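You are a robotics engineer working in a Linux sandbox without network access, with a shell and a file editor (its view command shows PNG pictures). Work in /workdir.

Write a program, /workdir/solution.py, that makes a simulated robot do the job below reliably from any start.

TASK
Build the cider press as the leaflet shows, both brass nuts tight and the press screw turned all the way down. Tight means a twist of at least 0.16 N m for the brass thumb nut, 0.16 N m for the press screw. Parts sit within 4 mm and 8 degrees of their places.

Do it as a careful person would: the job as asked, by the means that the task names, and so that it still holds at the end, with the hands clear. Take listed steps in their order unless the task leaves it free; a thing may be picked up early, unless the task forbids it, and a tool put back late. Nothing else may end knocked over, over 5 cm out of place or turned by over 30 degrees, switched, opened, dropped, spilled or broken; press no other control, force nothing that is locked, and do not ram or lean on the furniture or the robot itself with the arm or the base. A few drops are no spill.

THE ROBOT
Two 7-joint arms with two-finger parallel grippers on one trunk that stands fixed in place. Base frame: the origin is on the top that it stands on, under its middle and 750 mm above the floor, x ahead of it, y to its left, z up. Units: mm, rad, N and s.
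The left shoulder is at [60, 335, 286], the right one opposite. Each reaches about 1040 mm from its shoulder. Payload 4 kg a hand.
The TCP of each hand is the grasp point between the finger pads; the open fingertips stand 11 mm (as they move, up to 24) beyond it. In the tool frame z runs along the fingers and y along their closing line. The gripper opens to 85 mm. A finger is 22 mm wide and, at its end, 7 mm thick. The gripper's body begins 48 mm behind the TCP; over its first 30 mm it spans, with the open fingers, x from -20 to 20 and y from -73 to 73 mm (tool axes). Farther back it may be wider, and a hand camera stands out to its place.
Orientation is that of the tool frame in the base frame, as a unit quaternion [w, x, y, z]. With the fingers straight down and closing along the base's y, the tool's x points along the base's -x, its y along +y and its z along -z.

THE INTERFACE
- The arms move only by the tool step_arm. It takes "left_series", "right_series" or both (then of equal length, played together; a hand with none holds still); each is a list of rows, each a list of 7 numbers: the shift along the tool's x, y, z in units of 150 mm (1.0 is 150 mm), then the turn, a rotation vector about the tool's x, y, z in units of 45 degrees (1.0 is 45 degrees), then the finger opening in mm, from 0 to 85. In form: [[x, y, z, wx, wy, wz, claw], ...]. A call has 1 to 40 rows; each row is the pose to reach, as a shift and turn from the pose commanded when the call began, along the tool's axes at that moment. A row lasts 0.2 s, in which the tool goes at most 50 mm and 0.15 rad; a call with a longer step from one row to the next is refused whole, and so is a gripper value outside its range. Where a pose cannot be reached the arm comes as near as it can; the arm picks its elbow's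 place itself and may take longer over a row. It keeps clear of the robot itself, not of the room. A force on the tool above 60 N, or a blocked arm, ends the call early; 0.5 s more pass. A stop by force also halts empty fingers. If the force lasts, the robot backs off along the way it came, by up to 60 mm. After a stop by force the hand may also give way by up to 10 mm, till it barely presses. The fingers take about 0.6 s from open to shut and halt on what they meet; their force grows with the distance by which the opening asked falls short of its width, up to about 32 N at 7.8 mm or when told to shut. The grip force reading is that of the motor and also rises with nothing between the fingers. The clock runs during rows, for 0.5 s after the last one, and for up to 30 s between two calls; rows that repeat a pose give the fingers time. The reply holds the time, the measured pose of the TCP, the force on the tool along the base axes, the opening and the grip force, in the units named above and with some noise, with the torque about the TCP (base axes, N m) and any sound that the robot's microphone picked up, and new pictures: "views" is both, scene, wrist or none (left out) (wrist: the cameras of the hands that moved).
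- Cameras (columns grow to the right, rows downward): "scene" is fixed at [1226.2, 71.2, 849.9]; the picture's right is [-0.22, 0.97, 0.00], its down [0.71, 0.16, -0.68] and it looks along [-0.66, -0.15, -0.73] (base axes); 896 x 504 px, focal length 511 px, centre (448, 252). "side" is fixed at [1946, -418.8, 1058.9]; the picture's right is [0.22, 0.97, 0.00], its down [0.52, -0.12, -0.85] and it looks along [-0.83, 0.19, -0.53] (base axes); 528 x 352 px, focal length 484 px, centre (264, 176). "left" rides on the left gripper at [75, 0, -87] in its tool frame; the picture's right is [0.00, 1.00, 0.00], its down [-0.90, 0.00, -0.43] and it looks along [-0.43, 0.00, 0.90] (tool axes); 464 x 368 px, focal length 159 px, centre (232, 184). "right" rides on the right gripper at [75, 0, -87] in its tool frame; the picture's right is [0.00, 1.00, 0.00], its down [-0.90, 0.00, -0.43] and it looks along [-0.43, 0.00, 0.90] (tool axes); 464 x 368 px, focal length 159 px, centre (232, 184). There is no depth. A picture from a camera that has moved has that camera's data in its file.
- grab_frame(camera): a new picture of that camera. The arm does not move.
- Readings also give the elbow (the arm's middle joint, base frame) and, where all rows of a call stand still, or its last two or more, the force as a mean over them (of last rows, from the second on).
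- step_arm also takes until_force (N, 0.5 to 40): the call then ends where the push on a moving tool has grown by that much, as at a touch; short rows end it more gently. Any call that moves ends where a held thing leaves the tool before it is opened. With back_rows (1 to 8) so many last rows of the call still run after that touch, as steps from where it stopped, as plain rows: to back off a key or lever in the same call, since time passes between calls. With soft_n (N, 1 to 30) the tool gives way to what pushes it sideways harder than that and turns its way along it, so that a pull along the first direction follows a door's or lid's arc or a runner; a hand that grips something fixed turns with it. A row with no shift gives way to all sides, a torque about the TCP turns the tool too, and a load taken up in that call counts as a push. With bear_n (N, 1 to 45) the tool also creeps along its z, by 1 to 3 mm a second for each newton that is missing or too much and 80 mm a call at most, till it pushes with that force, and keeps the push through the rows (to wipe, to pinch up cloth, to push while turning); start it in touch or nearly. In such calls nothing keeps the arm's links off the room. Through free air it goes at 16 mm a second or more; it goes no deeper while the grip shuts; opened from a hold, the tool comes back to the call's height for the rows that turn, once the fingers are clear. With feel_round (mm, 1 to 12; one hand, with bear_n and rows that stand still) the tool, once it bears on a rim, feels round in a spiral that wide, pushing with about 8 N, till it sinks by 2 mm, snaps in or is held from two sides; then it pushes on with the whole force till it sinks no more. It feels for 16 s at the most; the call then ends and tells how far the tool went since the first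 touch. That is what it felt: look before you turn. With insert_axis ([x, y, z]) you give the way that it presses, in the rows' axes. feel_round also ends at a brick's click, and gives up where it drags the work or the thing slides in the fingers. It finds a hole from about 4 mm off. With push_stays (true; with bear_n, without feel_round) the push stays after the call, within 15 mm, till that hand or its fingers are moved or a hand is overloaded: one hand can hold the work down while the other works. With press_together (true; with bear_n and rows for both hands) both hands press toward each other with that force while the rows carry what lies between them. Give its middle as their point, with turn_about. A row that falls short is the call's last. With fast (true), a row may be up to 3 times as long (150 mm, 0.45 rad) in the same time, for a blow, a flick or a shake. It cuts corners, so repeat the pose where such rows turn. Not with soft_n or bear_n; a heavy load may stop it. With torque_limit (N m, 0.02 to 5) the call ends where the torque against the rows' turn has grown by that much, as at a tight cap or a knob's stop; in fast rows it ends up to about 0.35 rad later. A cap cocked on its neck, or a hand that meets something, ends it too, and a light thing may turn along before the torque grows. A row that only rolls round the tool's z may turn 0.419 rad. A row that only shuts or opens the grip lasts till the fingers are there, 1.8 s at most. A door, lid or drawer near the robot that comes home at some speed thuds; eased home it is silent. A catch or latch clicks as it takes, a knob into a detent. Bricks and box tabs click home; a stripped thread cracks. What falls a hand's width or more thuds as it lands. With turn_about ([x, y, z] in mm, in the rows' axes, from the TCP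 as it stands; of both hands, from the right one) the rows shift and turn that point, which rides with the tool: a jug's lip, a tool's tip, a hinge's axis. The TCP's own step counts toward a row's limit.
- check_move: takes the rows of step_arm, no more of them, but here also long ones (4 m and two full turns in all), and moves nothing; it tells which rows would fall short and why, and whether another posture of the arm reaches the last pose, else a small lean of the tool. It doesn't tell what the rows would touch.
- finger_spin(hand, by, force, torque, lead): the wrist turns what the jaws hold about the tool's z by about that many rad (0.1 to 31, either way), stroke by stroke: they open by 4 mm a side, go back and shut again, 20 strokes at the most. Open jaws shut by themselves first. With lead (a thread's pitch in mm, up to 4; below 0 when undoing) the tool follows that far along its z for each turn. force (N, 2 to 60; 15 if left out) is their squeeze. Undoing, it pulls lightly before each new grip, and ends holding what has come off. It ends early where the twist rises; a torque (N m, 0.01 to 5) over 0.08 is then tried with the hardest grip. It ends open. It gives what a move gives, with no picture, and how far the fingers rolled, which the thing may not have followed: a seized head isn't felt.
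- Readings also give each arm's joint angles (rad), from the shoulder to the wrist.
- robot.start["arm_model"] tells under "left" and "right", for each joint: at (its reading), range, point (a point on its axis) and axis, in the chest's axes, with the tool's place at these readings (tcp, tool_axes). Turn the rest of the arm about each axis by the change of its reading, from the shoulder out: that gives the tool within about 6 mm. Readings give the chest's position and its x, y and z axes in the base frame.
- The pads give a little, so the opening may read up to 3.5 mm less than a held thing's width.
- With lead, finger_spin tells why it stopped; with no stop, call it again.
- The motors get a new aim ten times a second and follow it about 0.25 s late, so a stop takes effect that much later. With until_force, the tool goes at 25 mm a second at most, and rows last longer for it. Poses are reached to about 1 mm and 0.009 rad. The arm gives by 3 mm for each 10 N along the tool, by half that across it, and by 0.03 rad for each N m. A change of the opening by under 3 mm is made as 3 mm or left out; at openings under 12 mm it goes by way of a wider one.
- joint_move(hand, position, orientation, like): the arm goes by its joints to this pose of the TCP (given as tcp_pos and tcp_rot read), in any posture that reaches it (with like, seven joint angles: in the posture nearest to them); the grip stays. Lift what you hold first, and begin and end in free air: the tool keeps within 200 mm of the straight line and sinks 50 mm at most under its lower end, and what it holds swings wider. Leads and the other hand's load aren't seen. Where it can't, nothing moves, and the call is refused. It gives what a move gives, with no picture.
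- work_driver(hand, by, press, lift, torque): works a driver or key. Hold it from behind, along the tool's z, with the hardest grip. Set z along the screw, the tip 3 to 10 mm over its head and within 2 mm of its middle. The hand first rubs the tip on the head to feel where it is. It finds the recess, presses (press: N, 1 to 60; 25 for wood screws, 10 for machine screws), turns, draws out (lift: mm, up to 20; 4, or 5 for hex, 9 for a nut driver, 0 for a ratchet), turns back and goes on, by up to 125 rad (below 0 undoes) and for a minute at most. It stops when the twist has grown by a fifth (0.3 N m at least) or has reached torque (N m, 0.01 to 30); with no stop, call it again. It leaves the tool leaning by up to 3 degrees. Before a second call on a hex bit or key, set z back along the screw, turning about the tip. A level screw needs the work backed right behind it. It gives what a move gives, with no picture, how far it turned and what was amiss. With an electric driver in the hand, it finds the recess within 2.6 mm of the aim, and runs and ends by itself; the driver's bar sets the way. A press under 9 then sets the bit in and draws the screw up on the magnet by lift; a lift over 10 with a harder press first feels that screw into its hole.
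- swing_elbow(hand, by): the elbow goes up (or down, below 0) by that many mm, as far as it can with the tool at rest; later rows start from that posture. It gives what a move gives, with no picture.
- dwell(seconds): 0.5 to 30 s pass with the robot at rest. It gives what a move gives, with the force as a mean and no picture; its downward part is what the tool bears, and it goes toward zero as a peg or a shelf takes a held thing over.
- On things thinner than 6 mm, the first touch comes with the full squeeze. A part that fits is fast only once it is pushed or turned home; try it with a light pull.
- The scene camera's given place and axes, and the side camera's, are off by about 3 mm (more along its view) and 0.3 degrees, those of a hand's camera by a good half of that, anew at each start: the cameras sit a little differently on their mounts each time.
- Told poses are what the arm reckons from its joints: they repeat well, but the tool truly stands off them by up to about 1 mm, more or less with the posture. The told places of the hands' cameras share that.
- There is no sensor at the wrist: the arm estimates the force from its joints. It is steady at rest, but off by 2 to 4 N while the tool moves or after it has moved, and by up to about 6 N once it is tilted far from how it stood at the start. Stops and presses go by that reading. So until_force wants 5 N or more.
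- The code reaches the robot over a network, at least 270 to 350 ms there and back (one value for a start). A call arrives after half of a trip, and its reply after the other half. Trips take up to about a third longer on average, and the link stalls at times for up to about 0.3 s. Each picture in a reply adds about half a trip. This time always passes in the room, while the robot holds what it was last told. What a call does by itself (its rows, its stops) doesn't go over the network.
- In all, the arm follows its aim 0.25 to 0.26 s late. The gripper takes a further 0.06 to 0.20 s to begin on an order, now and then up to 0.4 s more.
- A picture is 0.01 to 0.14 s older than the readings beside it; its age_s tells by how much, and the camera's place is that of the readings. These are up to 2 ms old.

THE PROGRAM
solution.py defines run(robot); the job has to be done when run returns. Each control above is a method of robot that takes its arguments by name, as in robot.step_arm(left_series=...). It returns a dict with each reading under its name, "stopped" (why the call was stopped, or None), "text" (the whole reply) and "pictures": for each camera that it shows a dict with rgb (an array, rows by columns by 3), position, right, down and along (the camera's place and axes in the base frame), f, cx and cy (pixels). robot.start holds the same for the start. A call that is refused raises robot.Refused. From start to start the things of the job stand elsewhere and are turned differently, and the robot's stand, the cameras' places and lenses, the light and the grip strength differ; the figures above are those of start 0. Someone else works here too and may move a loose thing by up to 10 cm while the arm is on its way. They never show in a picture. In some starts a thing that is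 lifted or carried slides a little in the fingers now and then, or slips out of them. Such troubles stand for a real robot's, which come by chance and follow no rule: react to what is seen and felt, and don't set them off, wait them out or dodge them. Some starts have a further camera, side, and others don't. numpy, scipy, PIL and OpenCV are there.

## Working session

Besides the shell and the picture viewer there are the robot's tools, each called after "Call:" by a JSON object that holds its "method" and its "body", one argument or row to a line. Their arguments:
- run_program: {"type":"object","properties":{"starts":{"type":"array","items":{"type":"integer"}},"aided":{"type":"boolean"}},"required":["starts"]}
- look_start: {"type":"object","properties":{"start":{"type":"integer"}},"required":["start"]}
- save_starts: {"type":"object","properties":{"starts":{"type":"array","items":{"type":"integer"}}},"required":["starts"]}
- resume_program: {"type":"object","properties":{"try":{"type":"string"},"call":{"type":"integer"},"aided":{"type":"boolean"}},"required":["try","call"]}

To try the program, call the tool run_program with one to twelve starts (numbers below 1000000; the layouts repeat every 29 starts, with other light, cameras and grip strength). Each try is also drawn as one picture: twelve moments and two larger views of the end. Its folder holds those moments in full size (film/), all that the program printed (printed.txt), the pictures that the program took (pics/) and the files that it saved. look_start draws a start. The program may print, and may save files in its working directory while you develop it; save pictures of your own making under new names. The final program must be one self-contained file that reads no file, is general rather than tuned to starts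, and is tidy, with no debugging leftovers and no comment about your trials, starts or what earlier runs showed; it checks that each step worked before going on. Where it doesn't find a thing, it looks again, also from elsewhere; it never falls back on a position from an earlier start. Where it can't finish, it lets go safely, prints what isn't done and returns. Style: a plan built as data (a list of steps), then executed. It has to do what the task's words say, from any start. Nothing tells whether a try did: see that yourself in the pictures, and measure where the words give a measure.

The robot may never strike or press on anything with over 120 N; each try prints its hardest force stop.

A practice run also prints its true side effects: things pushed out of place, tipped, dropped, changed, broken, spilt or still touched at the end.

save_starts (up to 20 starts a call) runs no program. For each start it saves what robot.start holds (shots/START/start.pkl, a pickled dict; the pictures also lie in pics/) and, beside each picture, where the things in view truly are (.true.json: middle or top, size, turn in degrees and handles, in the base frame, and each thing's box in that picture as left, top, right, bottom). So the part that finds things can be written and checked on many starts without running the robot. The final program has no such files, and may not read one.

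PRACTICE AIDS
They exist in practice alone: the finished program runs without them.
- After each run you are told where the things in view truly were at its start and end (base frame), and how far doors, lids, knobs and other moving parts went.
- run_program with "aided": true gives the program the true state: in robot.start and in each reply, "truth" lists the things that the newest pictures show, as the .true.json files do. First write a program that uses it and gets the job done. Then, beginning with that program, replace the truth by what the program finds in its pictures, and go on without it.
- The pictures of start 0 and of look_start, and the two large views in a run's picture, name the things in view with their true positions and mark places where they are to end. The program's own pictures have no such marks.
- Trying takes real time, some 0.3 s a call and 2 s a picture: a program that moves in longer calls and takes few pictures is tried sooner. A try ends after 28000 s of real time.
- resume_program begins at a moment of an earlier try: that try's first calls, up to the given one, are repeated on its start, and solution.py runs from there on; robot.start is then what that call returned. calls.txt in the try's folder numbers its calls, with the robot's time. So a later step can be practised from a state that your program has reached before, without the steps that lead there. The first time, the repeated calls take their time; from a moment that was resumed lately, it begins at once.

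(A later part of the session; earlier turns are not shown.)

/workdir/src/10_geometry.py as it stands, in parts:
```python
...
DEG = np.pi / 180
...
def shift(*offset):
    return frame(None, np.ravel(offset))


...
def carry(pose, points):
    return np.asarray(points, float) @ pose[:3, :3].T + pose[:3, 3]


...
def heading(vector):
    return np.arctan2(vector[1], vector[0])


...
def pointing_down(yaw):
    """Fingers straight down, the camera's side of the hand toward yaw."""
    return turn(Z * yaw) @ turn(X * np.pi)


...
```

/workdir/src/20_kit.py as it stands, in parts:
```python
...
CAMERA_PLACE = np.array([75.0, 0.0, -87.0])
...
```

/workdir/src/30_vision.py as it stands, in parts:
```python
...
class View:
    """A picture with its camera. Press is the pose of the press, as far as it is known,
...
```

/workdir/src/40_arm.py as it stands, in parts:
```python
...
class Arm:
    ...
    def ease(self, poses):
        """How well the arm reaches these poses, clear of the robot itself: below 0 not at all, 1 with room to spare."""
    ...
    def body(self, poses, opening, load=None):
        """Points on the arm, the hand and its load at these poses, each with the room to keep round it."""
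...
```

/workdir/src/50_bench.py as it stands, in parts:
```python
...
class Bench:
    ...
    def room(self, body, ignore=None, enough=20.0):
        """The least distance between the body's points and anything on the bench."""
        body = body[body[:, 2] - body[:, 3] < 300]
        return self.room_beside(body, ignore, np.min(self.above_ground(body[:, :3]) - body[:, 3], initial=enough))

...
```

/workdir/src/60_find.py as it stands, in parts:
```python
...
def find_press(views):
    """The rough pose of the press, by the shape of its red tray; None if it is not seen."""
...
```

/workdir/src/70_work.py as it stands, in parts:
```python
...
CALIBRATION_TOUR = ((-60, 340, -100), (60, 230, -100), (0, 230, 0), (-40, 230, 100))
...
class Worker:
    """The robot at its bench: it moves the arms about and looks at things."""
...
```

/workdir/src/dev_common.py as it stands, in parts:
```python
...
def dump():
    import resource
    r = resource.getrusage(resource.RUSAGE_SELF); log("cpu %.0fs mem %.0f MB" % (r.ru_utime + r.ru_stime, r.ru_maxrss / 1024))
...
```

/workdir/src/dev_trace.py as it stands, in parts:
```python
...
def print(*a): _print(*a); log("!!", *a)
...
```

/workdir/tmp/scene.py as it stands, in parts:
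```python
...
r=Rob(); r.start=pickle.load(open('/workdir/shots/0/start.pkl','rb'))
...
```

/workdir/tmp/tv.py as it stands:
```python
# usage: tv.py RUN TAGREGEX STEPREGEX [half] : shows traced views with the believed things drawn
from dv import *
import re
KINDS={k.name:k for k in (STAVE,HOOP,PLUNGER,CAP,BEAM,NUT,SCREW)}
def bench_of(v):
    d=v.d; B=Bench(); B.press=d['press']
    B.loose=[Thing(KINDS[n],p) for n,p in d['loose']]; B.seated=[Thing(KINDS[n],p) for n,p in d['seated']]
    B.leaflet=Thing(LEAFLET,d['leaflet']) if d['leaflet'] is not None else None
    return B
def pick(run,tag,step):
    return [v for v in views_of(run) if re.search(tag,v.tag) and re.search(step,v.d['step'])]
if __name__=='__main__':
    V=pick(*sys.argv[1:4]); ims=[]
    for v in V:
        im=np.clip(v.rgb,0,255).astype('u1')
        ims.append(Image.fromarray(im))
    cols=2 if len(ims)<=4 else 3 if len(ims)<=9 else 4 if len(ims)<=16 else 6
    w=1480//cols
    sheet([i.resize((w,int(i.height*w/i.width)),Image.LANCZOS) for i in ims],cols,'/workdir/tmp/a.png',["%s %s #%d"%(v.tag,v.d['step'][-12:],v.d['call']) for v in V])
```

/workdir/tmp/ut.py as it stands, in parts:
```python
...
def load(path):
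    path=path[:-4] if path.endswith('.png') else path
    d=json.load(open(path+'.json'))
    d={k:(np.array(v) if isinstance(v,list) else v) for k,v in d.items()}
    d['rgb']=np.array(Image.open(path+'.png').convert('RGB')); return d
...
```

Call:
{"method": "run_program", "body": {
  "starts": [21,22,53,25,27,28]
}}

```text
start 21: the program ran to its end; ended at 1758 s after 480 calls; force stops 0; side effects: none; picture: runs/031_start21/film.png
truly, at the start (base frame, mm): oak stave middle [247.0, -269.0, 53.0], turned 45.0 degrees; oak stave middle [277.0, -239.0, 53.0], turned 45.0 degrees; oak stave middle [307.0, -209.0, 53.0], turned 45.0 degrees; oak stave middle [337.0, -180.0, 53.0], turned 45.0 degrees; oak stave middle [205.0, -226.0, 53.0], turned 45.0 degrees; oak stave middle [235.0, -197.0, 53.0], turned 45.0 degrees; oak stave middle [264.0, -167.0, 53.0], turned 45.0 degrees; oak stave middle [294.0, -137.0, 53.0], turned 45.0 degrees; oak stave middle [163.0, -184.0, 53.0], turned 45.0 degrees; oak stave middle [192.0, -154.0, 53.0], turned 45.0 degrees; oak stave middle [222.0, -124.0, 53.0], turned 45.0 degrees; oak stave middle [252.0, -95.0, 53.0], turned 45.0 degrees; iron hoop middle [600.0, 270.0, 17.0], turned 45.0 degrees; oak plunger middle [286.0, -25.0, 53.0], turned 45.0 degrees; thrust cap middle [644.0, 29.0, 17.0], turned 118.0 degrees; press beam middle [680.0, 190.0, 18.0], turned 45.0 degrees
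truly, at the end (base frame, mm): oak stave middle [422.0, 0.0, 71.0], turned -120.0 degrees; oak stave middle [404.0, 72.0, 71.0], turned -30.0 degrees; oak stave middle [502.0, 46.0, 71.0], turned 180.0 degrees; oak stave middle [476.0, 91.0, 71.0], turned 60.0 degrees; oak stave middle [396.0, 46.0, 71.0], turned 0.0 degrees; oak stave middle [476.0, 0.0, 71.0], turned 120.0 degrees; oak stave middle [423.0, 92.0, 71.0], turned -60.0 degrees; oak stave middle [495.0, 72.0, 71.0], turned 30.0 degrees; oak stave middle [449.0, -7.0, 71.0], turned 90.0 degrees; oak stave middle [403.0, 19.0, 71.0], turned -150.0 degrees; oak stave middle [495.0, 20.0, 71.0], turned 150.0 degrees; oak stave middle [450.0, 99.0, 71.0], turned 90.0 degrees; iron hoop middle [449.0, 46.0, 100.0], turned -135.0 degrees; oak plunger middle [449.0, 45.0, 86.0], turned 145.0 degrees; thrust cap middle [449.0, 45.0, 128.0], turned -93.0 degrees; press beam middle [449.0, 46.0, 159.0], turned 45.0 degrees
put the beam on the posts: the beam is no longer where it was
The press is built.

start 22: the program ran to its end; ended at 1673 s after 449 calls; force stops 0; side effects: none; picture: runs/031_start22/film.png
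truly, at the start (base frame, mm): oak stave middle [283.0, -233.0, 53.0], turned 45.0 degrees; oak stave middle [313.0, -204.0, 53.0], turned 45.0 degrees; oak stave middle [342.0, -174.0, 53.0], turned 45.0 degrees; oak stave middle [372.0, -144.0, 53.0], turned 45.0 degrees; oak stave middle [240.0, -191.0, 53.0], turned 45.0 degrees; oak stave middle [270.0, -161.0, 53.0], turned 45.0 degrees; oak stave middle [300.0, -132.0, 53.0], turned 45.0 degrees; oak stave middle [330.0, -102.0, 53.0], turned 45.0 degrees; oak stave middle [198.0, -148.0, 53.0], turned 45.0 degrees; oak stave middle [228.0, -119.0, 53.0], turned 45.0 degrees; oak stave middle [257.0, -89.0, 53.0], turned 45.0 degrees; oak stave middle [287.0, -59.0, 53.0], turned 45.0 degrees; iron hoop middle [635.0, 305.0, 17.0], turned 45.0 degrees; oak plunger middle [322.0, 11.0, 53.0], turned 45.0 degrees; thrust cap middle [672.0, 105.0, 17.0], turned 1.0 degrees; press beam middle [716.0, 225.0, 18.0], turned 45.0 degrees
truly, at the end (base frame, mm): oak stave middle [458.0, 36.0, 71.0], turned 60.0 degrees; oak stave middle [439.0, 108.0, 71.0], turned -30.0 degrees; oak stave middle [538.0, 81.0, 71.0], turned 180.0 degrees; oak stave middle [511.0, 127.0, 71.0], turned 60.0 degrees; oak stave middle [432.0, 82.0, 71.0], turned 0.0 degrees; oak stave middle [511.0, 36.0, 71.0], turned 120.0 degrees; oak stave middle [458.0, 127.0, 71.0], turned -60.0 degrees; oak stave middle [530.0, 108.0, 71.0], turned 30.0 degrees; oak stave middle [484.0, 29.0, 71.0], turned 90.0 degrees; oak stave middle [438.0, 55.0, 71.0], turned 30.0 degrees; oak stave middle [530.0, 54.0, 71.0], turned 150.0 degrees; oak stave middle [484.0, 134.0, 71.0], turned 90.0 degrees; iron hoop middle [484.0, 82.0, 100.0],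 turned 45.0 degrees; oak plunger middle [484.0, 82.0, 86.0], turned 176.0 degrees; thrust cap middle [484.0, 82.0, 128.0], turned -138.0 degrees; press beam middle [485.0, 81.0, 160.0], turned 45.0 degrees
The press is built.

start 53: the program ran to its end; ended at 2006 s after 562 calls; force stops 0; side effects: none; picture: runs/031_start53/film.png
truly, at the start (base frame, mm): oak stave middle [283.0, -233.0, 53.0], turned 45.0 degrees; oak stave middle [313.0, -204.0, 53.0], turned 45.0 degrees; oak stave middle [342.0, -174.0, 53.0], turned 45.0 degrees; oak stave middle [372.0, -144.0, 53.0], turned 45.0 degrees; oak stave middle [240.0, -191.0, 53.0], turned 45.0 degrees; oak stave middle [270.0, -161.0, 53.0], turned 45.0 degrees; oak stave middle [300.0, -132.0, 53.0], turned 45.0 degrees; oak stave middle [330.0, -102.0, 53.0], turned 45.0 degrees; oak stave middle [198.0, -148.0, 53.0], turned 45.0 degrees; oak stave middle [228.0, -119.0, 53.0], turned 45.0 degrees; oak stave middle [257.0, -89.0, 53.0], turned 45.0 degrees; oak stave middle [287.0, -59.0, 53.0], turned 45.0 degrees; iron hoop middle [635.0, 305.0, 17.0], turned 45.0 degrees; oak plunger middle [322.0, 11.0, 53.0], turned 45.0 degrees; thrust cap middle [650.0, 17.0, 14.0], turned 108.0 degrees; press beam middle [716.0, 225.0, 18.0], turned 45.0 degrees
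truly, at the end (base frame, mm): oak stave middle [457.0, 35.0, 71.0], turned 60.0 degrees; oak stave middle [438.0, 107.0, 71.0], turned -30.0 degrees; oak stave middle [537.0, 81.0, 71.0], turned -180.0 degrees; oak stave middle [511.0, 127.0, 71.0], turned 60.0 degrees; oak stave middle [511.0, 36.0, 71.0], turned 120.0 degrees; oak stave middle [530.0, 107.0, 71.0], turned 30.0 degrees; oak stave middle [484.0, 29.0, 71.0], turned 90.0 degrees; oak stave middle [438.0, 55.0, 71.0], turned 30.0 degrees; oak stave middle [530.0, 55.0, 71.0], turned 150.0 degrees; iron hoop middle [484.0, 82.0, 100.0], turned 45.0 degrees; oak plunger middle [484.0, 83.0, 86.0], turned -176.0 degrees; thrust cap middle [484.0, 83.0, 128.0], turned -156.0 degrees; press beam middle [484.0, 81.0, 159.0], turned -135.0 degrees; brass thumb nut middle [424.0, 21.0, 173.0], turned 44.0 degrees; brass thumb nut middle [545.0, 142.0, 173.0], turned -158.0 degrees; press screw middle [484.0, 81.0, 169.0], turned -135.0 degrees
put nut 1 on: the nut slipped out of the fingers
The press is built.

start 25: the program ran to its end; ended at 58 s after 24 calls; force stops 0; side effects: none; picture: runs/031_start25/film.png
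truly, at the start (base frame, mm): oak stave middle [318.0, -198.0, 53.0], turned 45.0 degrees; oak stave middle [348.0, -168.0, 53.0], turned 45.0 degrees; oak stave middle [378.0, -139.0, 53.0], turned 45.0 degrees; oak stave middle [407.0, -109.0, 53.0], turned 45.0 degrees; oak stave middle [276.0, -156.0, 53.0], turned 45.0 degrees; oak stave middle [305.0, -126.0, 53.0], turned 45.0 degrees; oak stave middle [335.0, -96.0, 53.0], turned 45.0 degrees; oak stave middle [365.0, -66.0, 53.0], turned 45.0 degrees; oak stave middle [233.0, -113.0, 53.0], turned 45.0 degrees; oak stave middle [263.0, -83.0, 53.0], turned 45.0 degrees; oak stave middle [293.0, -54.0, 53.0], turned 45.0 degrees; oak stave middle [322.0, -24.0, 53.0], turned 45.0 degrees; iron hoop middle [670.0, 341.0, 17.0], turned 45.0 degrees; oak plunger middle [357.0, 46.0, 53.0], turned 45.0 degrees; thrust cap middle [706.0, 129.0, 17.0], turned -48.0 degrees; press beam middle [751.0, 260.0, 18.0], turned 45.0 degrees
truly, at the end (base frame, mm): oak stave middle [318.0, -198.0, 53.0], turned 45.0 degrees; oak stave middle [348.0, -168.0, 53.0], turned 45.0 degrees; oak stave middle [378.0, -139.0, 53.0], turned 45.0 degrees; oak stave middle [407.0, -109.0, 53.0], turned 45.0 degrees; oak stave middle [276.0, -156.0, 53.0], turned 45.0 degrees; oak stave middle [305.0, -126.0, 53.0], turned 45.0 degrees; oak stave middle [335.0, -96.0, 53.0], turned 45.0 degrees; oak stave middle [365.0, -66.0, 53.0], turned 45.0 degrees; oak stave middle [233.0, -113.0, 53.0], turned 45.0 degrees; oak stave middle [263.0, -83.0, 53.0], turned 45.0 degrees; oak stave middle [293.0, -54.0, 53.0], turned 45.0 degrees; oak stave middle [322.0, -24.0, 53.0], turned 45.0 degrees; iron hoop middle [670.0, 341.0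, 17.0], turned 45.0 degrees; oak plunger middle [357.0, 46.0, 53.0], turned 45.0 degrees; thrust cap middle [706.0, 129.0, 17.0], turned -48.0 degrees; press beam middle [751.0, 260.0, 18.0], turned 45.0 degrees
take stock: the right arm fell short of its pose
Not done: set stave 1; set stave 2

start 27: the program ran to its end; ended at 1951 s after 548 calls; force stops 0; side effects: none; picture: runs/031_start27/film.png
truly, at the start (base frame, mm): oak stave middle [283.0, -304.0, 53.0], turned 45.0 degrees; oak stave middle [313.0, -274.0, 53.0], turned 45.0 degrees; oak stave middle [342.0, -245.0, 53.0], turned 45.0 degrees; oak stave middle [372.0, -215.0, 53.0], turned 45.0 degrees; oak stave middle [241.0, -262.0, 53.0], turned 45.0 degrees; oak stave middle [270.0, -232.0, 53.0], turned 45.0 degrees; oak stave middle [300.0, -202.0, 53.0], turned 45.0 degrees; oak stave middle [330.0, -172.0, 53.0], turned 45.0 degrees; oak stave middle [198.0, -219.0, 53.0], turned 45.0 degrees; oak stave middle [228.0, -189.0, 53.0], turned 45.0 degrees; oak stave middle [257.0, -160.0, 53.0], turned 45.0 degrees; oak stave middle [287.0, -130.0, 53.0], turned 45.0 degrees; iron hoop middle [635.0, 235.0, 17.0], turned 45.0 degrees; oak plunger middle [322.0, -60.0, 53.0], turned 45.0 degrees; thrust cap middle [689.0, 7.0, 17.0], turned 78.0 degrees; press beam middle [716.0, 154.0, 18.0], turned 45.0 degrees
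truly, at the end (base frame, mm): oak stave middle [457.0, -34.0, 71.0], turned 58.0 degrees; oak stave middle [439.0, 39.0, 71.0], turned -32.0 degrees; oak stave middle [538.0, 10.0, 71.0], turned 179.0 degrees; oak stave middle [512.0, 56.0, 71.0], turned 59.0 degrees; oak stave middle [431.0, 12.0, 71.0], turned -1.0 degrees; oak stave middle [510.0, -35.0, 71.0], turned 119.0 degrees; oak stave middle [459.0, 58.0, 71.0], turned -61.0 degrees; oak stave middle [531.0, 36.0, 71.0], turned 29.0 degrees; oak stave middle [483.0, -42.0, 71.0], turned 89.0 degrees; oak stave middle [438.0, -14.0, 71.0], turned 29.0 degrees; oak stave middle [530.0, -16.0, 71.0], turned 149.0 degrees; iron hoop middle [484.0, 12.0, 100.0], turned 43.0 degrees; oak plunger middle [485.0, 11.0, 86.0], turned 34.0 degrees; thrust cap middle [485.0, 11.0, 128.0], turned 174.0 degrees; press beam middle [484.0, 11.0, 159.0], turned 43.0 degrees; brass thumb nut middle [422.0, -48.0, 173.0], turned 61.0 degrees
put the plunger in: the plunger slipped out of the fingers
put nut 2 on: the nut slipped out of the fingers
The press is built.

start 28: the program ran to its end; ended at 1635 s after 442 calls; force stops 0; side effects: none; picture: runs/031_start28/film.png
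truly, at the start (base frame, mm): oak stave middle [248.0, -269.0, 53.0], turned 45.0 degrees; oak stave middle [277.0, -239.0, 53.0], turned 45.0 degrees; oak stave middle [307.0, -209.0, 53.0], turned 45.0 degrees; oak stave middle [337.0, -179.0, 53.0], turned 45.0 degrees; oak stave middle [205.0, -226.0, 53.0], turned 45.0 degrees; oak stave middle [235.0, -196.0, 53.0], turned 45.0 degrees; oak stave middle [265.0, -167.0, 53.0], turned 45.0 degrees; oak stave middle [294.0, -137.0, 53.0], turned 45.0 degrees; oak stave middle [163.0, -184.0, 53.0], turned 45.0 degrees; oak stave middle [192.0, -154.0, 53.0], turned 45.0 degrees; oak stave middle [222.0, -124.0, 53.0], turned 45.0 degrees; oak stave middle [252.0, -95.0, 53.0], turned 45.0 degrees; iron hoop middle [600.0, 270.0, 17.0], turned 45.0 degrees; oak plunger middle [286.0, -25.0, 53.0], turned 45.0 degrees; thrust cap middle [635.0, 26.0, 17.0], turned 98.0 degrees; press beam middle [680.0, 190.0, 18.0], turned 45.0 degrees
truly, at the end (base frame, mm): oak stave middle [423.0, 0.0, 71.0], turned -120.0 degrees; oak stave middle [403.0, 72.0, 71.0], turned -30.0 degrees; oak stave middle [502.0, 45.0, 71.0], turned -180.0 degrees; oak stave middle [476.0, 92.0, 71.0], turned 60.0 degrees; oak stave middle [397.0, 45.0, 71.0], turned 0.0 degrees; oak stave middle [476.0, 0.0, 71.0], turned 120.0 degrees; oak stave middle [422.0, 91.0, 71.0], turned -60.0 degrees; oak stave middle [495.0, 72.0, 71.0], turned 30.0 degrees; oak stave middle [450.0, -7.0, 71.0], turned 90.0 degrees; oak stave middle [403.0, 19.0, 71.0], turned -150.0 degrees; oak stave middle [495.0, 20.0, 71.0], turned 150.0 degrees; oak stave middle [449.0, 98.0, 71.0], turned 91.0 degrees; iron hoop middle [450.0, 45.0, 100.0],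 turned -135.0 degrees; oak plunger middle [448.0, 46.0, 86.0], turned -136.0 degrees; thrust cap middle [449.0, 45.0, 128.0], turned -116.0 degrees; press beam middle [449.0, 46.0, 159.0], turned 45.0 degrees
The press is built.
```

```bash
cd /workdir; cat runs/031_start25/log.txt | cut -c1-330; cat runs/031_start25/calls.txt | tr '\n' ';'
```

```text
FIT left [520.3  116.18   0.     0.     0.   788.98] [ 0.92 -2.94 -3.97 -5.37  3.13 -2.29]
    route h340 ease -0.77 room 20.0
   #24 step_arm t=57.5 right hand out of reach, approached as far as the arm can: row 1 (row 1: joint 4 at its end (1 is at the shoulder); short by 12.0 mm and 0.035 rad)
    off [36.87 26.65 -6.2 ] [   8.02   -1.95 -123.86] [ 0.82  1.16  0.2   0.04 -0.2   1.94 -1.66]
!! take stock: the right arm fell short of its pose
!! Not done: set stave 1; set stave 2
END #24 118s legs 18 lifts 1 max [ 18.86 999.     0.37   1.79   1.86] min [ -1.3  999.     0.     0.86   0.01]
cpu 5s mem 220 MB
1 4.2 s step_arm;2 6.6 s step_arm;3 10.0 s step_arm;4 11.8 s swing_elbow;5 14.6 s step_arm;6 17.4 s step_arm;7 18.6 s step_arm;8 20.0 s step_arm;9 23.5 s step_arm;10 24.9 s step_arm;11 26.7 s step_arm;12 29.5 s step_arm;13 30.5 s step_arm;14 33.9 s step_arm;15 35.7 s step_arm;16 36.7 s step_arm;17 40.9 s step_arm;18 43.5 s step_arm;19 44.4 s step_arm;20 47.9 s step_arm;21 50.5 s step_arm;22 53.4 s step_arm;23 56.2 s step_arm;24 57.5 s step_arm;
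```

```bash
cd /workdir && awk '/== put the hoop/{f=1} f' runs/031_start27/log.txt | grep -vE "locate leads|^    off" | cut -c1-200 | head -120
```

```text
== put the hoop over the posts  #225 1587s
  locate examine 2 hoop(264.8,52.8,17.0 t0 a-15 y0.1) 0.60 3.5s
  plan left w6 tip [ 0.  63.5  6. ] lean 0/0 ease 1.00/1.00 -> hoop(0.0,0.0,120.0 t0 a0 y0.0) 2.3s
  take_hold hoop sup 0.72 d [ 0.06  0.25 -0.  ] [ 0.   -0.    0.05] 1
  width 6.1
  see_load hoop sup 0.20 d [ 1.4 -0.3 -0.3] [-0.27 -1.43  0.48] 1
  see_load hoop sup 0.20 d [ 1.3  -0.3  -0.24] [-0.22 -1.77 -0.22] 1
  sieve [-0.26  0.4   0.44]
  feel touch [  0.46   0.07 109.15] left 3.1 F [1.6, -2.6, -0.2]
  see_seated hoop sup 0.62 d [-0.02  0.68  0.  ] [-0.92  0.26  0.26] 1
== put the plunger in  #245 1730s
  locate examine 2 plunger(-165.1,65.0,21.0 t0 a-165 y140.4) 0.62 4.9s
  plan left w30 tip [ 0. -0. 57.] lean 0/0 ease 1.00/1.00 -> plunger(0.0,0.0,54.0 t0 a0 y0.0) 0.3s
  take_hold plunger sup 0.62 d [-0.24  0.16 -0.  ] [-0. -0.  0.] 1
  width 29.6
   #259 step_arm t=707.7 stopped in row 4 (left hand): the held thing left the tool; the commanded pose is now the measured one
!! put the plunger in: the plunger slipped out of the fingers
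STOCK 229s 0 plunger(-168.2,58.8,21.0 t0 a-169 y-49.6) nut(268.1,-150.6,19.0 t0 a145 y-84.9) cap(142.0,-146.4,17.0 t0 a-47 y149.6) nut(422.2,-106.6,10.0 t0 a-99 y63.7) screw(11.0,-190.4,25.5 t70 a150 
== put the plunger in  #293 2064s
  locate examine 2 plunger(-168.2,58.8,21.0 t0 a-61 y20.0) 0.69 4.6s
  plan left w30 tip [ 0. -0. 57.] lean 0/0 ease 1.00/1.00 -> plunger(0.0,0.0,54.0 t0 a0 y0.0) 0.2s
  take_hold plunger sup 0.82 d [-0.12 -0.19 -0.  ] [ 0. -0. -0.] 1
  width 29.6
  see_load plunger sup 0.64 d [-0.04  0.04  0.  ] [-0.   -0.67 -0.  ] 1
  see_load plunger sup 0.64 d [-0.05  0.04  0.  ] [-0.   -0.67 -0.  ] 1
  sieve None
  feel touch [ 0.06 -0.46 42.1 ] left 6.1 F [-0.8, -3.3, 4.1]
  see_seated plunger sup 0.68 d [-0.14 -0.32  0.  ] [0.11 0.15 0.  ] 1
== put the cap on the plunger  #311 2231s
  locate examine 2 nut(142.1,-146.9,23.6 t21 a-62 y-127.7) 0.41 1.9s
  locate examine 2 cap(142.3,-146.7,17.0 t0 a-91 y-21.7) 0.66 1.9s
  plan left w32 tip [ 0.3  -1.13  4.41] lean 10/10 ease 1.00/1.00 -> cap(0.0,0.0,128.0 t0 a0 y75.0) 1.0s
  take_hold cap sup 0.61 d [0.45 0.34 0.08] [ 0. -0. -0.] 1
  width 31.5
  see_load cap sup 0.52 d [ 0.16 -0.02 -0.  ] [-0.   -0.16 -0.  ] 1
  see_load cap sup 0.52 d [ 0.16 -0.02 -0.  ] [-0.   -0.16 -0.  ] 1
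  see_guide plunger sup 0.53 d [ 0.72 -0.35  0.  ] [ 0. -0. -0.] 1
  feel touch [  0.72  -0.44 119.84] left 5.8 F [-1.5, -4.0, 5.0]
  see_seated cap sup 0.62 d [ 0.81 -0.62 -0.  ] [ 0.02  0.02 -0.  ] 1
== put the beam on the posts  #333 2372s
  locate examine 2 beam(264.9,-61.3,18.0 t0 a-1 y0.1) 0.60 3.0s
  plan left w34 tip [ 0.  -0.   2.5] lean 0/0 ease 0.70/1.00 -> beam(0.0,0.0,160.0 t0 a0 y0.0) 0.3s
  take_hold beam sup 0.66 d [ 0.15 -0.15 -0.  ] [ 0.   -0.    0.11] 1
  width 34.0
  see_load beam sup 0.51 d [0.13 0.03 0.  ] [-0.    0.2  -0.31] 1
  see_load beam sup 0.51 d [0.14 0.03 0.  ] [ 0.    0.17 -0.31] 1
  see_guide hoop sup 0.48 d [0.05 0.44 0.  ] [-0.  0. -0.] 1
  feel touch [  0.18   0.22 149.8 ] left 4.8 F [0.1, -3.4, 0.0]
  see_seated beam sup 0.57 d [ 0.07  0.36 -0.  ] [ 0.01 -0.02  0.04] 1
== put nut 1 on  #354 2511s
  locate examine 2 nut(268.3,-150.5,19.0 t0 a25 y5.2) 0.66 2.7s
  plan none 0.2s 24
  plan left w28 tip [-0.   -4.66  7.26] lean 20/20 ease 1.00/1.00 -> nut(210.0,-70.0,19.0 t0 a0 y90.0) 0.3s
  take_hold nut sup 0.72 d [-0.03 -0.01 -0.01] [-0. -0.  0.] 1
  width 29.6
  see_load nut sup 0.50 d [ 0.19 -0.   -0.01] [-0.   -0.15 -0.  ] 1
  see_load nut sup 0.51 d [ 0.19  0.   -0.01] [-0.   -0.14 -0.  ] 1
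  feel touch [210.07 -70.07   9.19] left 6.2 F [-0.8, -2.6, 4.8]
  locate examine 2 nut(209.3,-70.3,19.0 t0 a-54 y-67.7) 0.58 2.1s
  plan left w28 tip [ 0.  -0.   3.5] lean 0/0 ease 0.99/1.00 -> nut(-86.0,0.0,182.5 t0 a0 y-60.0) 0.1s
  take_hold nut sup 0.63 d [ 0.35 -0.11 -0.  ] [0. 0. 0.] 1
  width 28.8
  see_load nut sup 0.44 d [-0.55  0.03  0.  ] [ 0.   -0.01  0.  ] 1
  see_load nut sup 0.45 d [-0.55  0.03  0.  ] [ 0.   -0.01  0.  ] 1
  see_guide beam sup 0.66 d [-0.19  0.26 -0.  ] [ 0.   -0.    0.11] 1
  feel touch [-86.31   0.27 173.1 ] left 6.6 F [0.6, -2.1, 3.4]
  see_seated nut sup 0.63 d [-0.13  0.12  0.  ] [-0.   -0.01 -0.  ] 1
== tighten nut 1  #395 2768s
  plan left w28 tip [ 0.  -0.   3.5] lean 0/0 ease 1.00/1.00 -> nut(-86.0,0.0,182.5 t0 a0 y-60.0) 0.1s
  take_hold nut sup 0.58 d [-0.11  0.18  0.  ] [-0.  0.  0.] 1
  width 29.2
  feel touch [-85.99   0.21 199.4 ] left 4.0 F [1.0, -3.7, 5.4]
   #401 finger_spin t=1133.0 fingers rolled: 16.581 | strokes: 6
   #402 finger_spin t=1206.0 fingers rolled: 15.708 | strokes: 6
   #403 finger_spin t=1245.8 fingers rolled: 5.411 | strokes: 4 | stopped: the twist at the wrist rose to the torque asked for
  see_seated nut sup 0.46 d [ 0.03 -0.01  0.  ] [ 0. -0.  0.] 1
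== put nut 2 on  #405 3626s
  locate examine 2 nut(422.5,-106.7,10.0 t0 a115 y-112.1) 0.59 2.3s
  plan none 0.1s 24
  plan left w28 tip [-1.94  7.24 11.54] lean 47/47 ease 1.00/1.00 -> nut(210.0,-70.0,19.0 t0 a0 y-90.0) 0.3s
  take_hold nut sup 0.60 d [ 0.43 -0.35  0.46] [-0.  0.  0.] 1
  width 30.0
  see_load nut sup 0.57 d [-0.01 -0.04  0.02] [0.  0.2 0. ] 1
  see_load nut sup 0.56 d [-0.01 -0.04  0.02] [0.   0.21 0.  ] 1
  feel touch [210.21 -70.7    8.79] left 5.7 F [0.1, -3.0, 3.6]
  locate examine 2 nut(209.7,-69.4,19.0 t0 a118 y11.9) 0.55 1.8s
  plan left w28 tip [ 0.  -0.   3.5] lean 0/0 ease 1.00/1.00 -> nut(86.0,0.0,182.5 t0 a0 y0.0) 0.1s
  take_hold nut sup 0.60 d [ 0.09  0.01 -0.  ] [0. 0. 0.] 1
  width 30.0
   #442 step_arm t=1340.0 stopped in row 3 (left hand): the held thing left the tool; the commanded pose is now the measured one
!! put nut 2 on: the nut slipped out of the fingers
STOCK 180s 0 nut(209.3,-69.6,19.0 t0 a44 y150.0) screw(11.0,-190.4,25.5 t70 a150 y-151.5) leaflet True cloth True
== put nut 2 on  #476 4004s
  locate examine 2 nut(209.3,-69.3,19.0 t0 a95 y5.6) 0.59 2.2s
  plan left w28 tip [ 0.  -0.   3.5] lean 0/0 ease 1.00/1.00 -> nut(86.0,0.0,182.5 t0 a0 y0.0) 0.2s
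  take_hold nut sup 0.62 d [0.27 0.1  0.  ] [-0.  0.  0.] 1
  width 29.2
  see_load nut sup 0.53 d [-0.72  0.03 -0.  ] [ 0.   -0.08 -0.  ] 1
  see_load nut sup 0.53 d [-0.71  0.03 -0.  ] [ 0.   -0.07 -0.  ] 1
  see_guide beam sup 0.51 d [ 0.93  0.5  -0.  ] [-0.   -0.   -0.15] 1
  feel touch [ 85.96   0.61 171.8 ] left 5.3 F [-0.2, -3.1, 4.1]
  see_seated nut sup 0.63 d [-0.04  0.59  0.  ] [-0.01 -0.   -0.  ] 1
== tighten nut 2  #497 4184s
  plan left w28 tip [ 0.  -0.   3.5] lean 0/0 ease 1.00/1.00 -> nut(86.0,0.0,182.5 t0 a0 y0.0) 0.3s
  take_hold nut sup 0.61 d [-0.29 -0.51  0.  ] [0. 0. 0.] 1
  width 28.3
  feel touch [ 85.9    0.61 199.4 ] left 4.0 F [0.3, -4.8, 4.4]
   #503 finger_spin t=1558.7 fingers rolled: 17.104 | strokes: 6
   #504 finger_spin t=1618.3 fingers rolled: 12.566 | strokes: 5
   #505 finger_spin t=1671.2 fingers rolled: 8.098 | strokes: 5 | stopped: the twist at the wrist rose to the torque asked for
  see_seated nut sup 0.60 d [-0.29  0.03 -0.  ] [-0.01 -0.01 -0.  ] 1
== put the screw into the beam  #507 5204s
  locate examine 2 screw(10.6,-190.9,25.5 t69 a147 y-154.5) 0.35 4.6s
  plan left w54 tip [ 1.44 -0.83 44.36] lean 49/20 ease 1.00/1.00 -> screw(0.0,0.0,198.0 t0 a0 y0.0) 0.4s
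  take_hold screw sup 0.53 d [ 0.54 -0.56  0.62] [-0.73 -0.    0.64] 1
  width 54.4
  see_load screw sup 0.41 d [-0.73 -0.01 -0.01] [-0.  -0.5 -0. ] 1
  see_load screw sup 0.41 d [-0.73 -0.01 -0.01] [-0.   -0.48 -0.  ] 1
  see_guide beam sup 0.54 d [-0.1   0.49 -0.  ] [-0.    0.    0.01] 1
  feel touch [  0.61   0.63 146.38] left 7.4 F [0.0, -2.3, 5.7]
```

View /workdir/runs/031_start25/film.png

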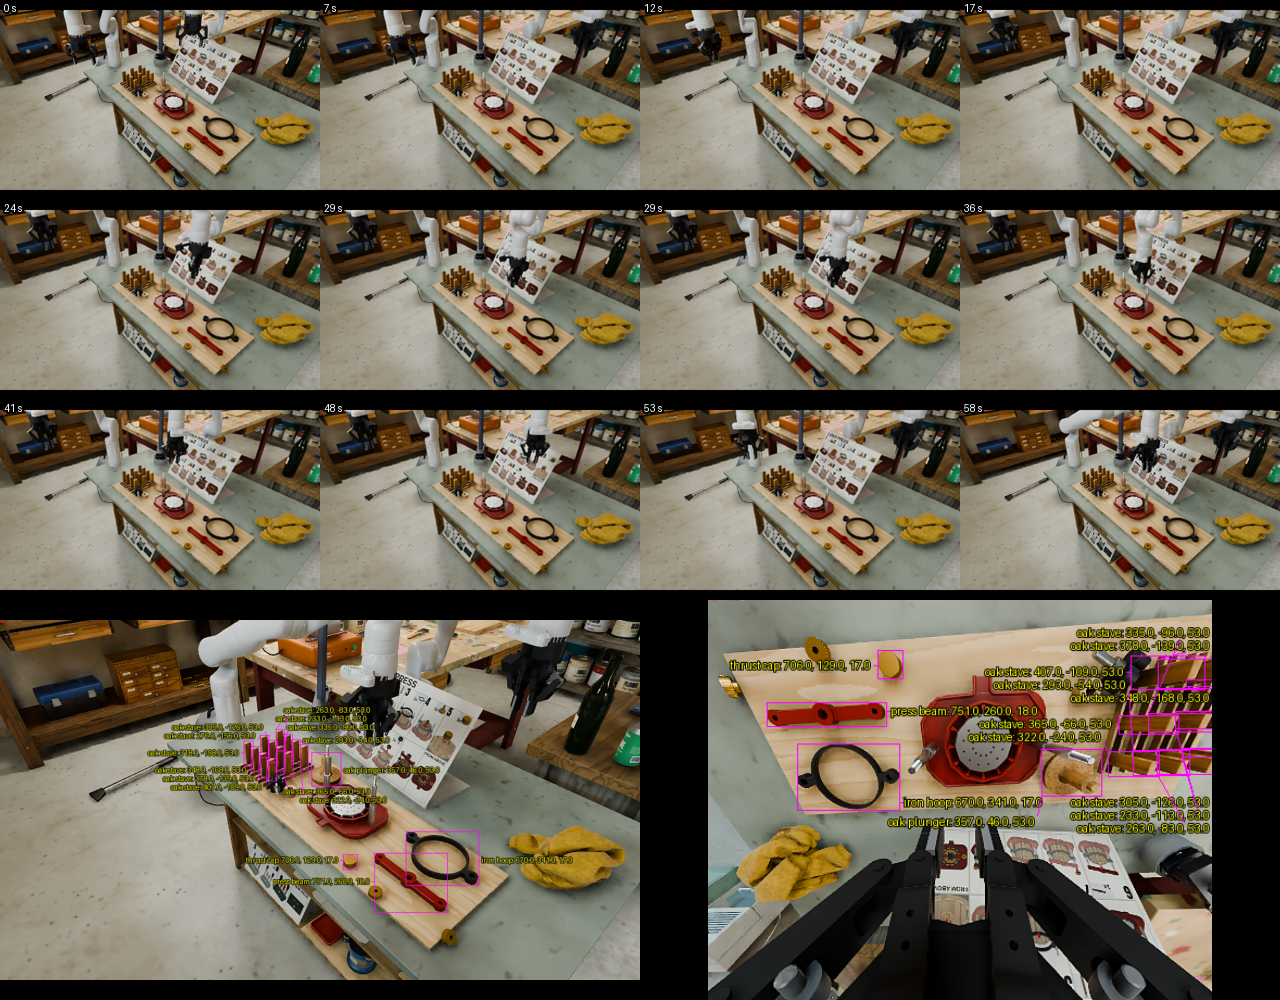

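```bash
cd /workdir && tail -16 runs/031_start27/log.txt | cut -c1-250; for d in runs/02[378]_* runs/031_*; do echo "$d: $(awk '/== turn the screw/{f=1} f' $d/log.txt | grep -E "finger_spin" | sed -E 's/.*rolled: ([0-9.]+) \| strokes: ([0-9]+)(.*)/\1(\2)/' | tr '\n' ' ') | nuts $(awk '/== tighten nut/{f=1} /== put the screw/{f=0} f' $d/log.txt | grep -E "finger_spin" | sed -E 's/.*rolled: ([0-9.]+) \| strokes: ([0-9]+)(.*)/\1(\2)/' | tr '\n' ' ')"; done
```

```text
  see_seated screw sup 0.19 d [-0.98  0.29 -0.  ] [ 0.02 -0.02 -8.85] 1
  see_seated screw sup 0.31 d [0.53 0.51 0.  ] [-0.06  0.02 14.73] 1
== turn the screw down  #534 5367s
  plan left w49 tip [ 0. -0. 46.] lean 0/0 ease 1.00/1.00 -> screw(0.0,0.0,198.0 t0 a0 y0.0) 0.1s
  take_hold screw sup 0.51 d [-0.19 -0.45 -0.  ] [-0.   -0.    1.82] 1
  width 50.0
  feel touch [ -0.08   0.73 212.9 ] left 4.8 F [0.3, -3.9, 3.6]
   #542 finger_spin t=1830.2 fingers rolled: 17.279 | strokes: 6
   #543 finger_spin t=1890.0 fingers rolled: 12.566 | strokes: 5
   #544 finger_spin t=1942.4 fingers rolled: 7.4 | strokes: 5 | stopped: the twist at the wrist rose to the torque asked for
  see_seated screw sup 0.49 d [-0.59  0.04 -0.  ] [ 0.03 -0.02  0.25] 1
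  see_seated screw sup 0.19 d [-1.95  0.02 -0.  ] [ 0.   -0.05 -0.08] 1
  see_seated screw sup 0.49 d [-0.59  0.04 -0.  ] [-0.   -0.07 19.74] 1
!! The press is built.
END #548 6061s legs 234 lifts 9 max [ 33.12 999.     0.8    1.76   1.98] min [-4.87 79.91  0.    0.61  0.01]
cpu 384s mem 627 MB
runs/023_start58:  | nuts 17.279(6) 15.708(6) 4.503(4) 17.104(6) 15.708(6) 4.939(4) 
runs/023_start62: 15.533(6) 12.566(5) 9.442(6)  | nuts 17.628(6) 15.708(6) 4.503(4) 14.312(6) 15.708(6) 7.645(5) 
runs/023_start64: 15.01(6) 12.566(5) 10.105(6)  | nuts 17.628(6) 15.708(6) 4.503(4) 15.359(6) 15.708(6) 6.493(5) 
runs/023_start65: 17.279(6) 12.741(5) 7.4(5)  | nuts 17.628(6) 12.566(5) 7.645(5) 17.104(6) 12.566(5) 8.535(5) 
runs/023_start67: 14.312(6) 12.741(5) 10.542(6)  | nuts 15.882(6) 15.708(6) 6.283(5) 17.104(6) 15.708(6) 4.835(4) 
runs/023_start68: 15.184(6) 12.566(5) 9.652(6)  | nuts 17.628(6) 15.708(6) 4.52(4) 16.057(6) 15.708(6) 5.864(4) 
runs/027_start11: 17.453(6) 12.566(5) 7.4(5)  | nuts 17.628(6) 15.708(6) 4.503(4) 16.581(6) 15.708(6) 5.411(4) 
runs/027_start12: 17.802(6) 12.566(5) 6.946(5)  | nuts 17.628(6) 15.708(6) 5.864(4) 13.963(5) 15.708(6) 9.669(6) 
runs/027_start13: 14.312(6) 12.566(5) 10.559(6)  | nuts 14.835(6) 12.566(5) 10.228(6) 17.104(6) 15.708(6) 4.835(4) 
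runs/027_start19: 15.01(6) 12.566(5) 10.088(6)  | nuts 17.104(6) 15.708(6) 4.957(4) 15.359(6) 15.708(6) 6.283(5) 
runs/027_start23: 17.453(6) 12.566(5) 7.418(5)  | nuts 15.708(6) 15.708(6) 8.5(5) 17.104(6) 15.708(6) 6.493(5) 
runs/027_start75: 13.963(5) 12.566(5) 10.996(6)  | nuts 15.359(6) 12.566(5) 11.659(6) 16.581(6) 12.566(5) 10.35(6) 
runs/028_start14: 15.01(6) 12.392(5) 10.088(6)  | nuts 17.104(6) 12.566(5) 7.854(5) 15.533(6) 15.708(6) 6.301(5) 
runs/028_start15: 17.802(6) 6.772(7) 12.217(5) 0.733(2)  | nuts 17.628(6) 15.708(6) 4.014(4) 16.581(6) 15.708(6) 5.725(4) 
runs/028_start16: 8.221(8) 15.359(6) 14.137(7)  | nuts 17.628(6) 12.566(5) 8.762(5) 15.359(6) 15.708(6) 7.994(5) 
runs/028_start18:  | nuts 16.581(6) 15.708(6) 7.208(5) 17.104(6) 12.566(5) 10.35(6) 
runs/028_start20: 15.01(6) 12.566(5) 10.105(6)  | nuts 17.279(6) 15.708(6) 5.847(4) 17.104(6) 15.708(6) 6.51(5) 
runs/028_start26: 15.01(6) 12.566(5) 9.652(6)  | nuts 17.628(6) 15.708(6) 5.847(4) 17.104(6) 15.708(6) 6.493(5) 
runs/031_start21: 17.628(6) 12.566(5) 7.4(5)  | nuts 15.882(6) 15.708(6) 5.847(4) 17.279(6) 12.566(5) 7.645(5) 
runs/031_start22: 17.802(6) 12.392(5) 7.4(5)  | nuts 17.453(6) 12.566(5) 7.61(5) 17.104(6) 15.708(6) 4.957(4) 
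runs/031_start25:  | nuts 
runs/031_start27: 17.279(6) 12.566(5) 7.4(5)  | nuts 16.581(6) 15.708(6) 5.411(4) 17.104(6) 12.566(5) 8.098(5) 
runs/031_start28: 17.977(6) 12.741(5) 6.964(5)  | nuts 17.802(6) 12.566(5) 7.208(5) 17.279(6) 15.708(6) 4.957(4) 
runs/031_start53: 17.977(6) 12.392(5) 6.964(5)  | nuts 17.628(6) 12.566(5) 7.645(5) 17.104(6) 15.708(6) 4.957(4) 
```

```bash
cd /workdir && ls shots | tr '\n' ' '; ls shots/25 shots/25/pics; cat tmp/dv.py tmp/scene.py; python - <<'EOF'
import json,glob,numpy as np
for s in range(29):
    for f in glob.glob(f'/workdir/shots/{s}/pics/*scene*.true.json'):
        d=json.load(open(f)); 
        L=d if isinstance(d,list) else d.get('things',d)
        h=[t for t in L if 'hoop' in str(t.get('name'))]
        print(s,h[0].get('middle') if h else None,end=' | ')
EOF
```

```text
0 1 10 11 12 13 14 15 16 17 18 19 2 20 21 22 23 24 25 26 27 28 3 4 5 6 7 8 9 shots/25:
pics
start.pkl

shots/25/pics:
000_left.json
000_left.png
000_left.true.json
000_right.json
000_right.png
000_right.true.json
000_scene.json
000_scene.png
000_scene.true.json
000_side.json
000_side.png
000_side.true.json
import os,sys,pickle,json,time,glob; sys.path.insert(0,'/workdir/tmp')
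for _f in sorted(glob.glob('/workdir/'+os.environ.get('SRC','src')+'/[1-9][0-9]_*.py')): exec(compile(open(_f).read(),_f,'exec'))
from ut import load, sheet
from PIL import Image, ImageDraw
np.set_printoptions(precision=2,suppress=True,linewidth=200)
def mk(d):
    t=d['told']; h,w=d['rgb'].shape[:2]
    v=View(dict(right=t[:3,0],down=t[:3,1],along=t[:3,2],position=t[:3,3],f=d['f'],cx=w/2,cy=h/2,rgb=d['rgb']),press=d.get('press'),hand=d['hand']); v.pose=d['pose']; v.tag=d.get('tag'); v.d=d; return v
def overlay(view,items,centre=None,half=None,size=300,screens=(),layer=None):
    # items: list of (kind,pose)
    pts=[view.project(carry(p,outline(s,p,view,screens).points)) for s,p in items]
    allp=np.concatenate(pts) if pts else np.zeros((0,2))
    if centre is None: c=(allp.min(0)+allp.max(0))/2 if len(allp) else view.middle
    else: c=view.project(centre)
    if half is None: half=max(20,np.ptp(allp,axis=0).max()*.62) if len(allp) else 100
    k=size/2/half
    M=np.array([[k,0,size/2-k*c[0]],[0,k,size/2-k*c[1]]])
    src=view.rgb.astype('f4') if layer is None else np.dstack([view.layer(layer)*255]*3)
    im=np.clip(cv2.warpAffine(src,M,(size,size),flags=cv2.INTER_CUBIC),0,255).astype('u1')
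    for i,P in enumerate(pts):
        for q in P*k+M[:,2]: cv2.circle(im,(int(q[0]*16),int(q[1]*16)),14,[(0,255,255),(255,0,255),(0,255,0),(0,80,255)][i%4],-1,cv2.LINE_AA,4)
    return im
def views_of(run):
    d=f'/workdir/runs/{run}'
    f=open((d if os.path.isdir(d) else sorted(glob.glob(d+'*'))[0])+'/views.pkl','rb'); out=[]
    while True:
        try: x=pickle.load(f)
        except Exception: break
        out+=x if isinstance(x,list) else [x]
    return [mk(v) for v in out]
def survey(run):
    V=views_of(run)
    B=Bench(); B.press=[v for v in V if 'press' in v.d][0].d['press']
    for v in V: v.press=B.press
    return B,[v for v in V if v.tag in('call','calr','sur')],[v for v in V if v.tag=='room'],V[0].d.get('truth')
RUNS=[r.split('/')[-1] for r in sorted(glob.glob('/workdir/runs/01[67]_*'))]
def desc(B,f):
    c=carry(inverse(B.press)@f.pose,f.kind.core); ax=(inverse(B.press)@f.pose)[:3]
    return "%s(%.1f,%.1f,%.1f t%.0f a%.0f y%.1f)"%(f.kind.name,*c,np.arccos(np.clip(ax[2,2],-1,1))/DEG,heading(ax[:,2])/DEG,heading(ax[:,0])/DEG)
from tv import *
class Rob: pass
r=Rob(); r.start=pickle.load(open('/workdir/shots/0/start.pkl','rb'))
plan=make_plan()
def stock(run):
    d=pickle.load(open(f'/workdir/tmp/stock_{run}.pkl','rb')); B=Bench(); B.press=d['press']; B.leaflet=Thing(LEAFLET,d['leaflet'])
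    if d['cloth']: B.cloth=Thing(Kind("cloth", None, [Round(72, (0, 55), at[:2]) for at in d['cloth']]), np.eye(4))
    B.loose=[Thing(KINDS[n],p) for n,p in d['loose']]
    caps=[t for t in B.loose if t.kind is CAP]
    if len(caps)>1: caps[1].kind=NUT
    if not any(t.kind is PLUNGER for t in B.loose): B.loose.append(Thing(PLUNGER,B.press@shift(-165,65,9)))
    return B
def upto(B,title):
    for step in plan:
        if title in step.title: return step
        if not isinstance(step,Place): continue
        th=[x for x in B.loose if x.kind is step.kind][0]
        B.loose.remove(th); th.pose=B.press@step.seat; B.seated.append(th)
def put(A,pose):
    A.aim=A.pose=pose; A.joints[6]=A.posture(pose).roll*A.roll_sense
0 None | 1 None | 2 None | 3 None | 4 None | 5 None | 6 None | 7 None | 8 None | 9 None | 10 None | 11 None | 12 None | 13 None | 14 None | 15 None | 16 None | 17 None | 18 None | 19 None | 20 None | 21 None | 22 None | 23 None | 24 None | 25 None | 26 None | 27 None | 28 None | 
```

```bash
cd /workdir && head -c 400 shots/25/pics/000_scene.true.json; echo; cat > tmp/presses.py <<'EOF'
from scene import *
out={}
for s in range(29):
    st=pickle.load(open(f'/workdir/shots/{s}/start.pkl','rb')); r.start=st
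    w=Worker(r)
    hands={a.side:(a.pose,a.width) for a in w.arms}; P=st['pictures']
    press=find_press([View(P[n],hand=hands.get(n)) for n in P]); w.bench.press=press; out[s]=press
    E=[]
    for arm in w.arms:
        outward = heading(press[:3, 3] - arm.shoulder)
        for aside, height, yaw in CALIBRATION_TOUR:
            eye = shift(carry(press, height * Z)) @ pointing_down(outward + yaw * DEG) @ shift(aside * Y)
            pose = eye @ shift(-CAMERA_PLACE)
            while w.bench.room(arm.body([pose], 24)) < 18: pose = shift(0, 0, 10) @ pose
            E.append(arm.ease(pose))
    print(s,press[:2,3].round(),round(heading(press[:3,0])/DEG),np.array(E),w.arms[1].shoulder.round())
pickle.dump(out,open('presses.pkl','wb'))
EOF
cd tmp; OMP_NUM_THREADS=1 timeout 550 python -u presses.py
```

```text
{"time_s": 0.0, "things": [{"name": "oak stave", "centre": [318.0, -198.0, 53.0], "size": [10.0, 22.0, 88.0], "yaw": 45.0, "tilt": 0, "foot_top_z": [9.0, 97.0], "box": [341, 169, 354, 204]}, {"name": "oak stave", "centre": [348.0, -168.0, 53.0], "size": [10.0, 22.0, 88.0], "yaw": 45.0, "tilt": 0, "foot_top_z": [9.0, 97.0], "box": [351, 177, 364, 212]}, {"name": "oak stave", "centre": [378.0, -139.
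0 [484.   8.] 45 [0.86 1.   1.   1.   0.67 1.   0.97 1.  ] [  56. -334.  286.]
1 [480.  75.] 45 [1.   1.   0.98 1.   0.11 1.   1.   1.  ] [  63. -334.  286.]
2 [490.  16.] 45 [0.84 1.   1.   1.   0.53 1.   1.   1.  ] [  56. -334.  286.]
3 [448.  44.] 45 [1.   0.92 0.92 0.94 0.72 1.   0.95 1.  ] [  56. -334.  286.]
4 [484.  12.] 45 [0.91 1.   1.   1.   0.72 1.   0.95 1.  ] [  64. -334.  286.]
5 [484.  12.] 45 [0.92 1.   1.   1.   0.64 1.   0.98 1.  ] [  56. -334.  286.]
6 [480.   8.] 45 [0.92 1.   1.   1.   0.72 1.   0.95 1.  ] [  56. -334.  286.]
7 [484.  12.] 45 [0.92 1.   1.   1.   0.65 1.   0.98 1.  ] [  57. -334.  286.]
8 [480.  12.] 45 [0.94 1.   1.   1.   0.68 1.   0.97 1.  ] [  56. -333.  286.]
9 [484.  78.] 45 [1.   1.   0.97 0.99 0.03 1.   1.   1.  ] [  63. -335.  286.]
10 [480.  12.] 45 [0.97 1.   1.   1.   0.84 1.   0.9  1.  ] [  65. -327.  286.]
11 [487.  78.] 45 [ 1.    1.    0.99  1.   -0.    1.    1.    1.  ] [  63. -334.  286.]
12 [480.  86.] 45 [ 1.    1.    0.95  0.96 -0.07  1.    1.    1.  ] [  58. -335.  286.]
13 [484.  12.] 45 [0.92 1.   1.   1.   0.8  1.   0.92 1.  ] [  65. -327.  286.]
14 [484.   5.] 45 [0.86 1.   1.   1.   0.78 1.   0.92 1.  ] [  63. -334.  286.]
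15 [484.  78.] 45 [1.   1.   0.98 1.   0.04 1.   1.   1.  ] [  64. -334.  286.]
16 [487.   8.] 45 [0.83 1.   1.   1.   0.63 1.   0.99 1.  ] [  56. -334.  286.]
17 [480.   8.] 45 [0.91 1.   1.   1.   0.87 1.   0.89 1.  ] [  65. -328.  286.]
18 [480.   8.] 45 [0.93 1.   1.   1.   0.82 1.   0.91 1.  ] [  65. -333.  286.]
19 [484.   8.] 45 [0.87 1.   1.   1.   0.68 1.   0.97 1.  ] [  57. -334.  286.]
20 [487.  12.] 45 [0.87 1.   1.   1.   0.76 1.   0.93 1.  ] [  65. -327.  286.]
21 [452.  44.] 45 [1.   0.92 0.92 0.94 0.68 1.   0.97 1.  ] [  56. -334.  286.]
22 [487.  82.] 45 [ 1.    1.    0.98  1.   -0.11  1.    1.    1.  ] [  58. -335.  286.]
23 [487.   8.] 45 [0.84 1.   1.   1.   0.79 1.   0.92 1.  ] [  65. -328.  286.]
24 [484.  82.] 45 [1.   1.   0.97 0.98 0.01 1.   1.   1.  ] [  64. -334.  286.]
25 [518. 110.] 45 [ 1.    1.    1.    1.   -0.68  1.    1.    1.  ] [  64. -334.  286.]
26 [484.  16.] 45 [0.93 1.   1.   1.   0.61 1.   1.   1.  ] [  56. -334.  286.]
27 [484.   8.] 45 [0.9  1.   1.   1.   0.68 1.   0.97 1.  ] [  57. -334.  286.]
28 [452.  47.] 45 [1.   0.91 0.92 0.93 0.65 1.   0.98 1.  ] [  57. -334.  286.]
```

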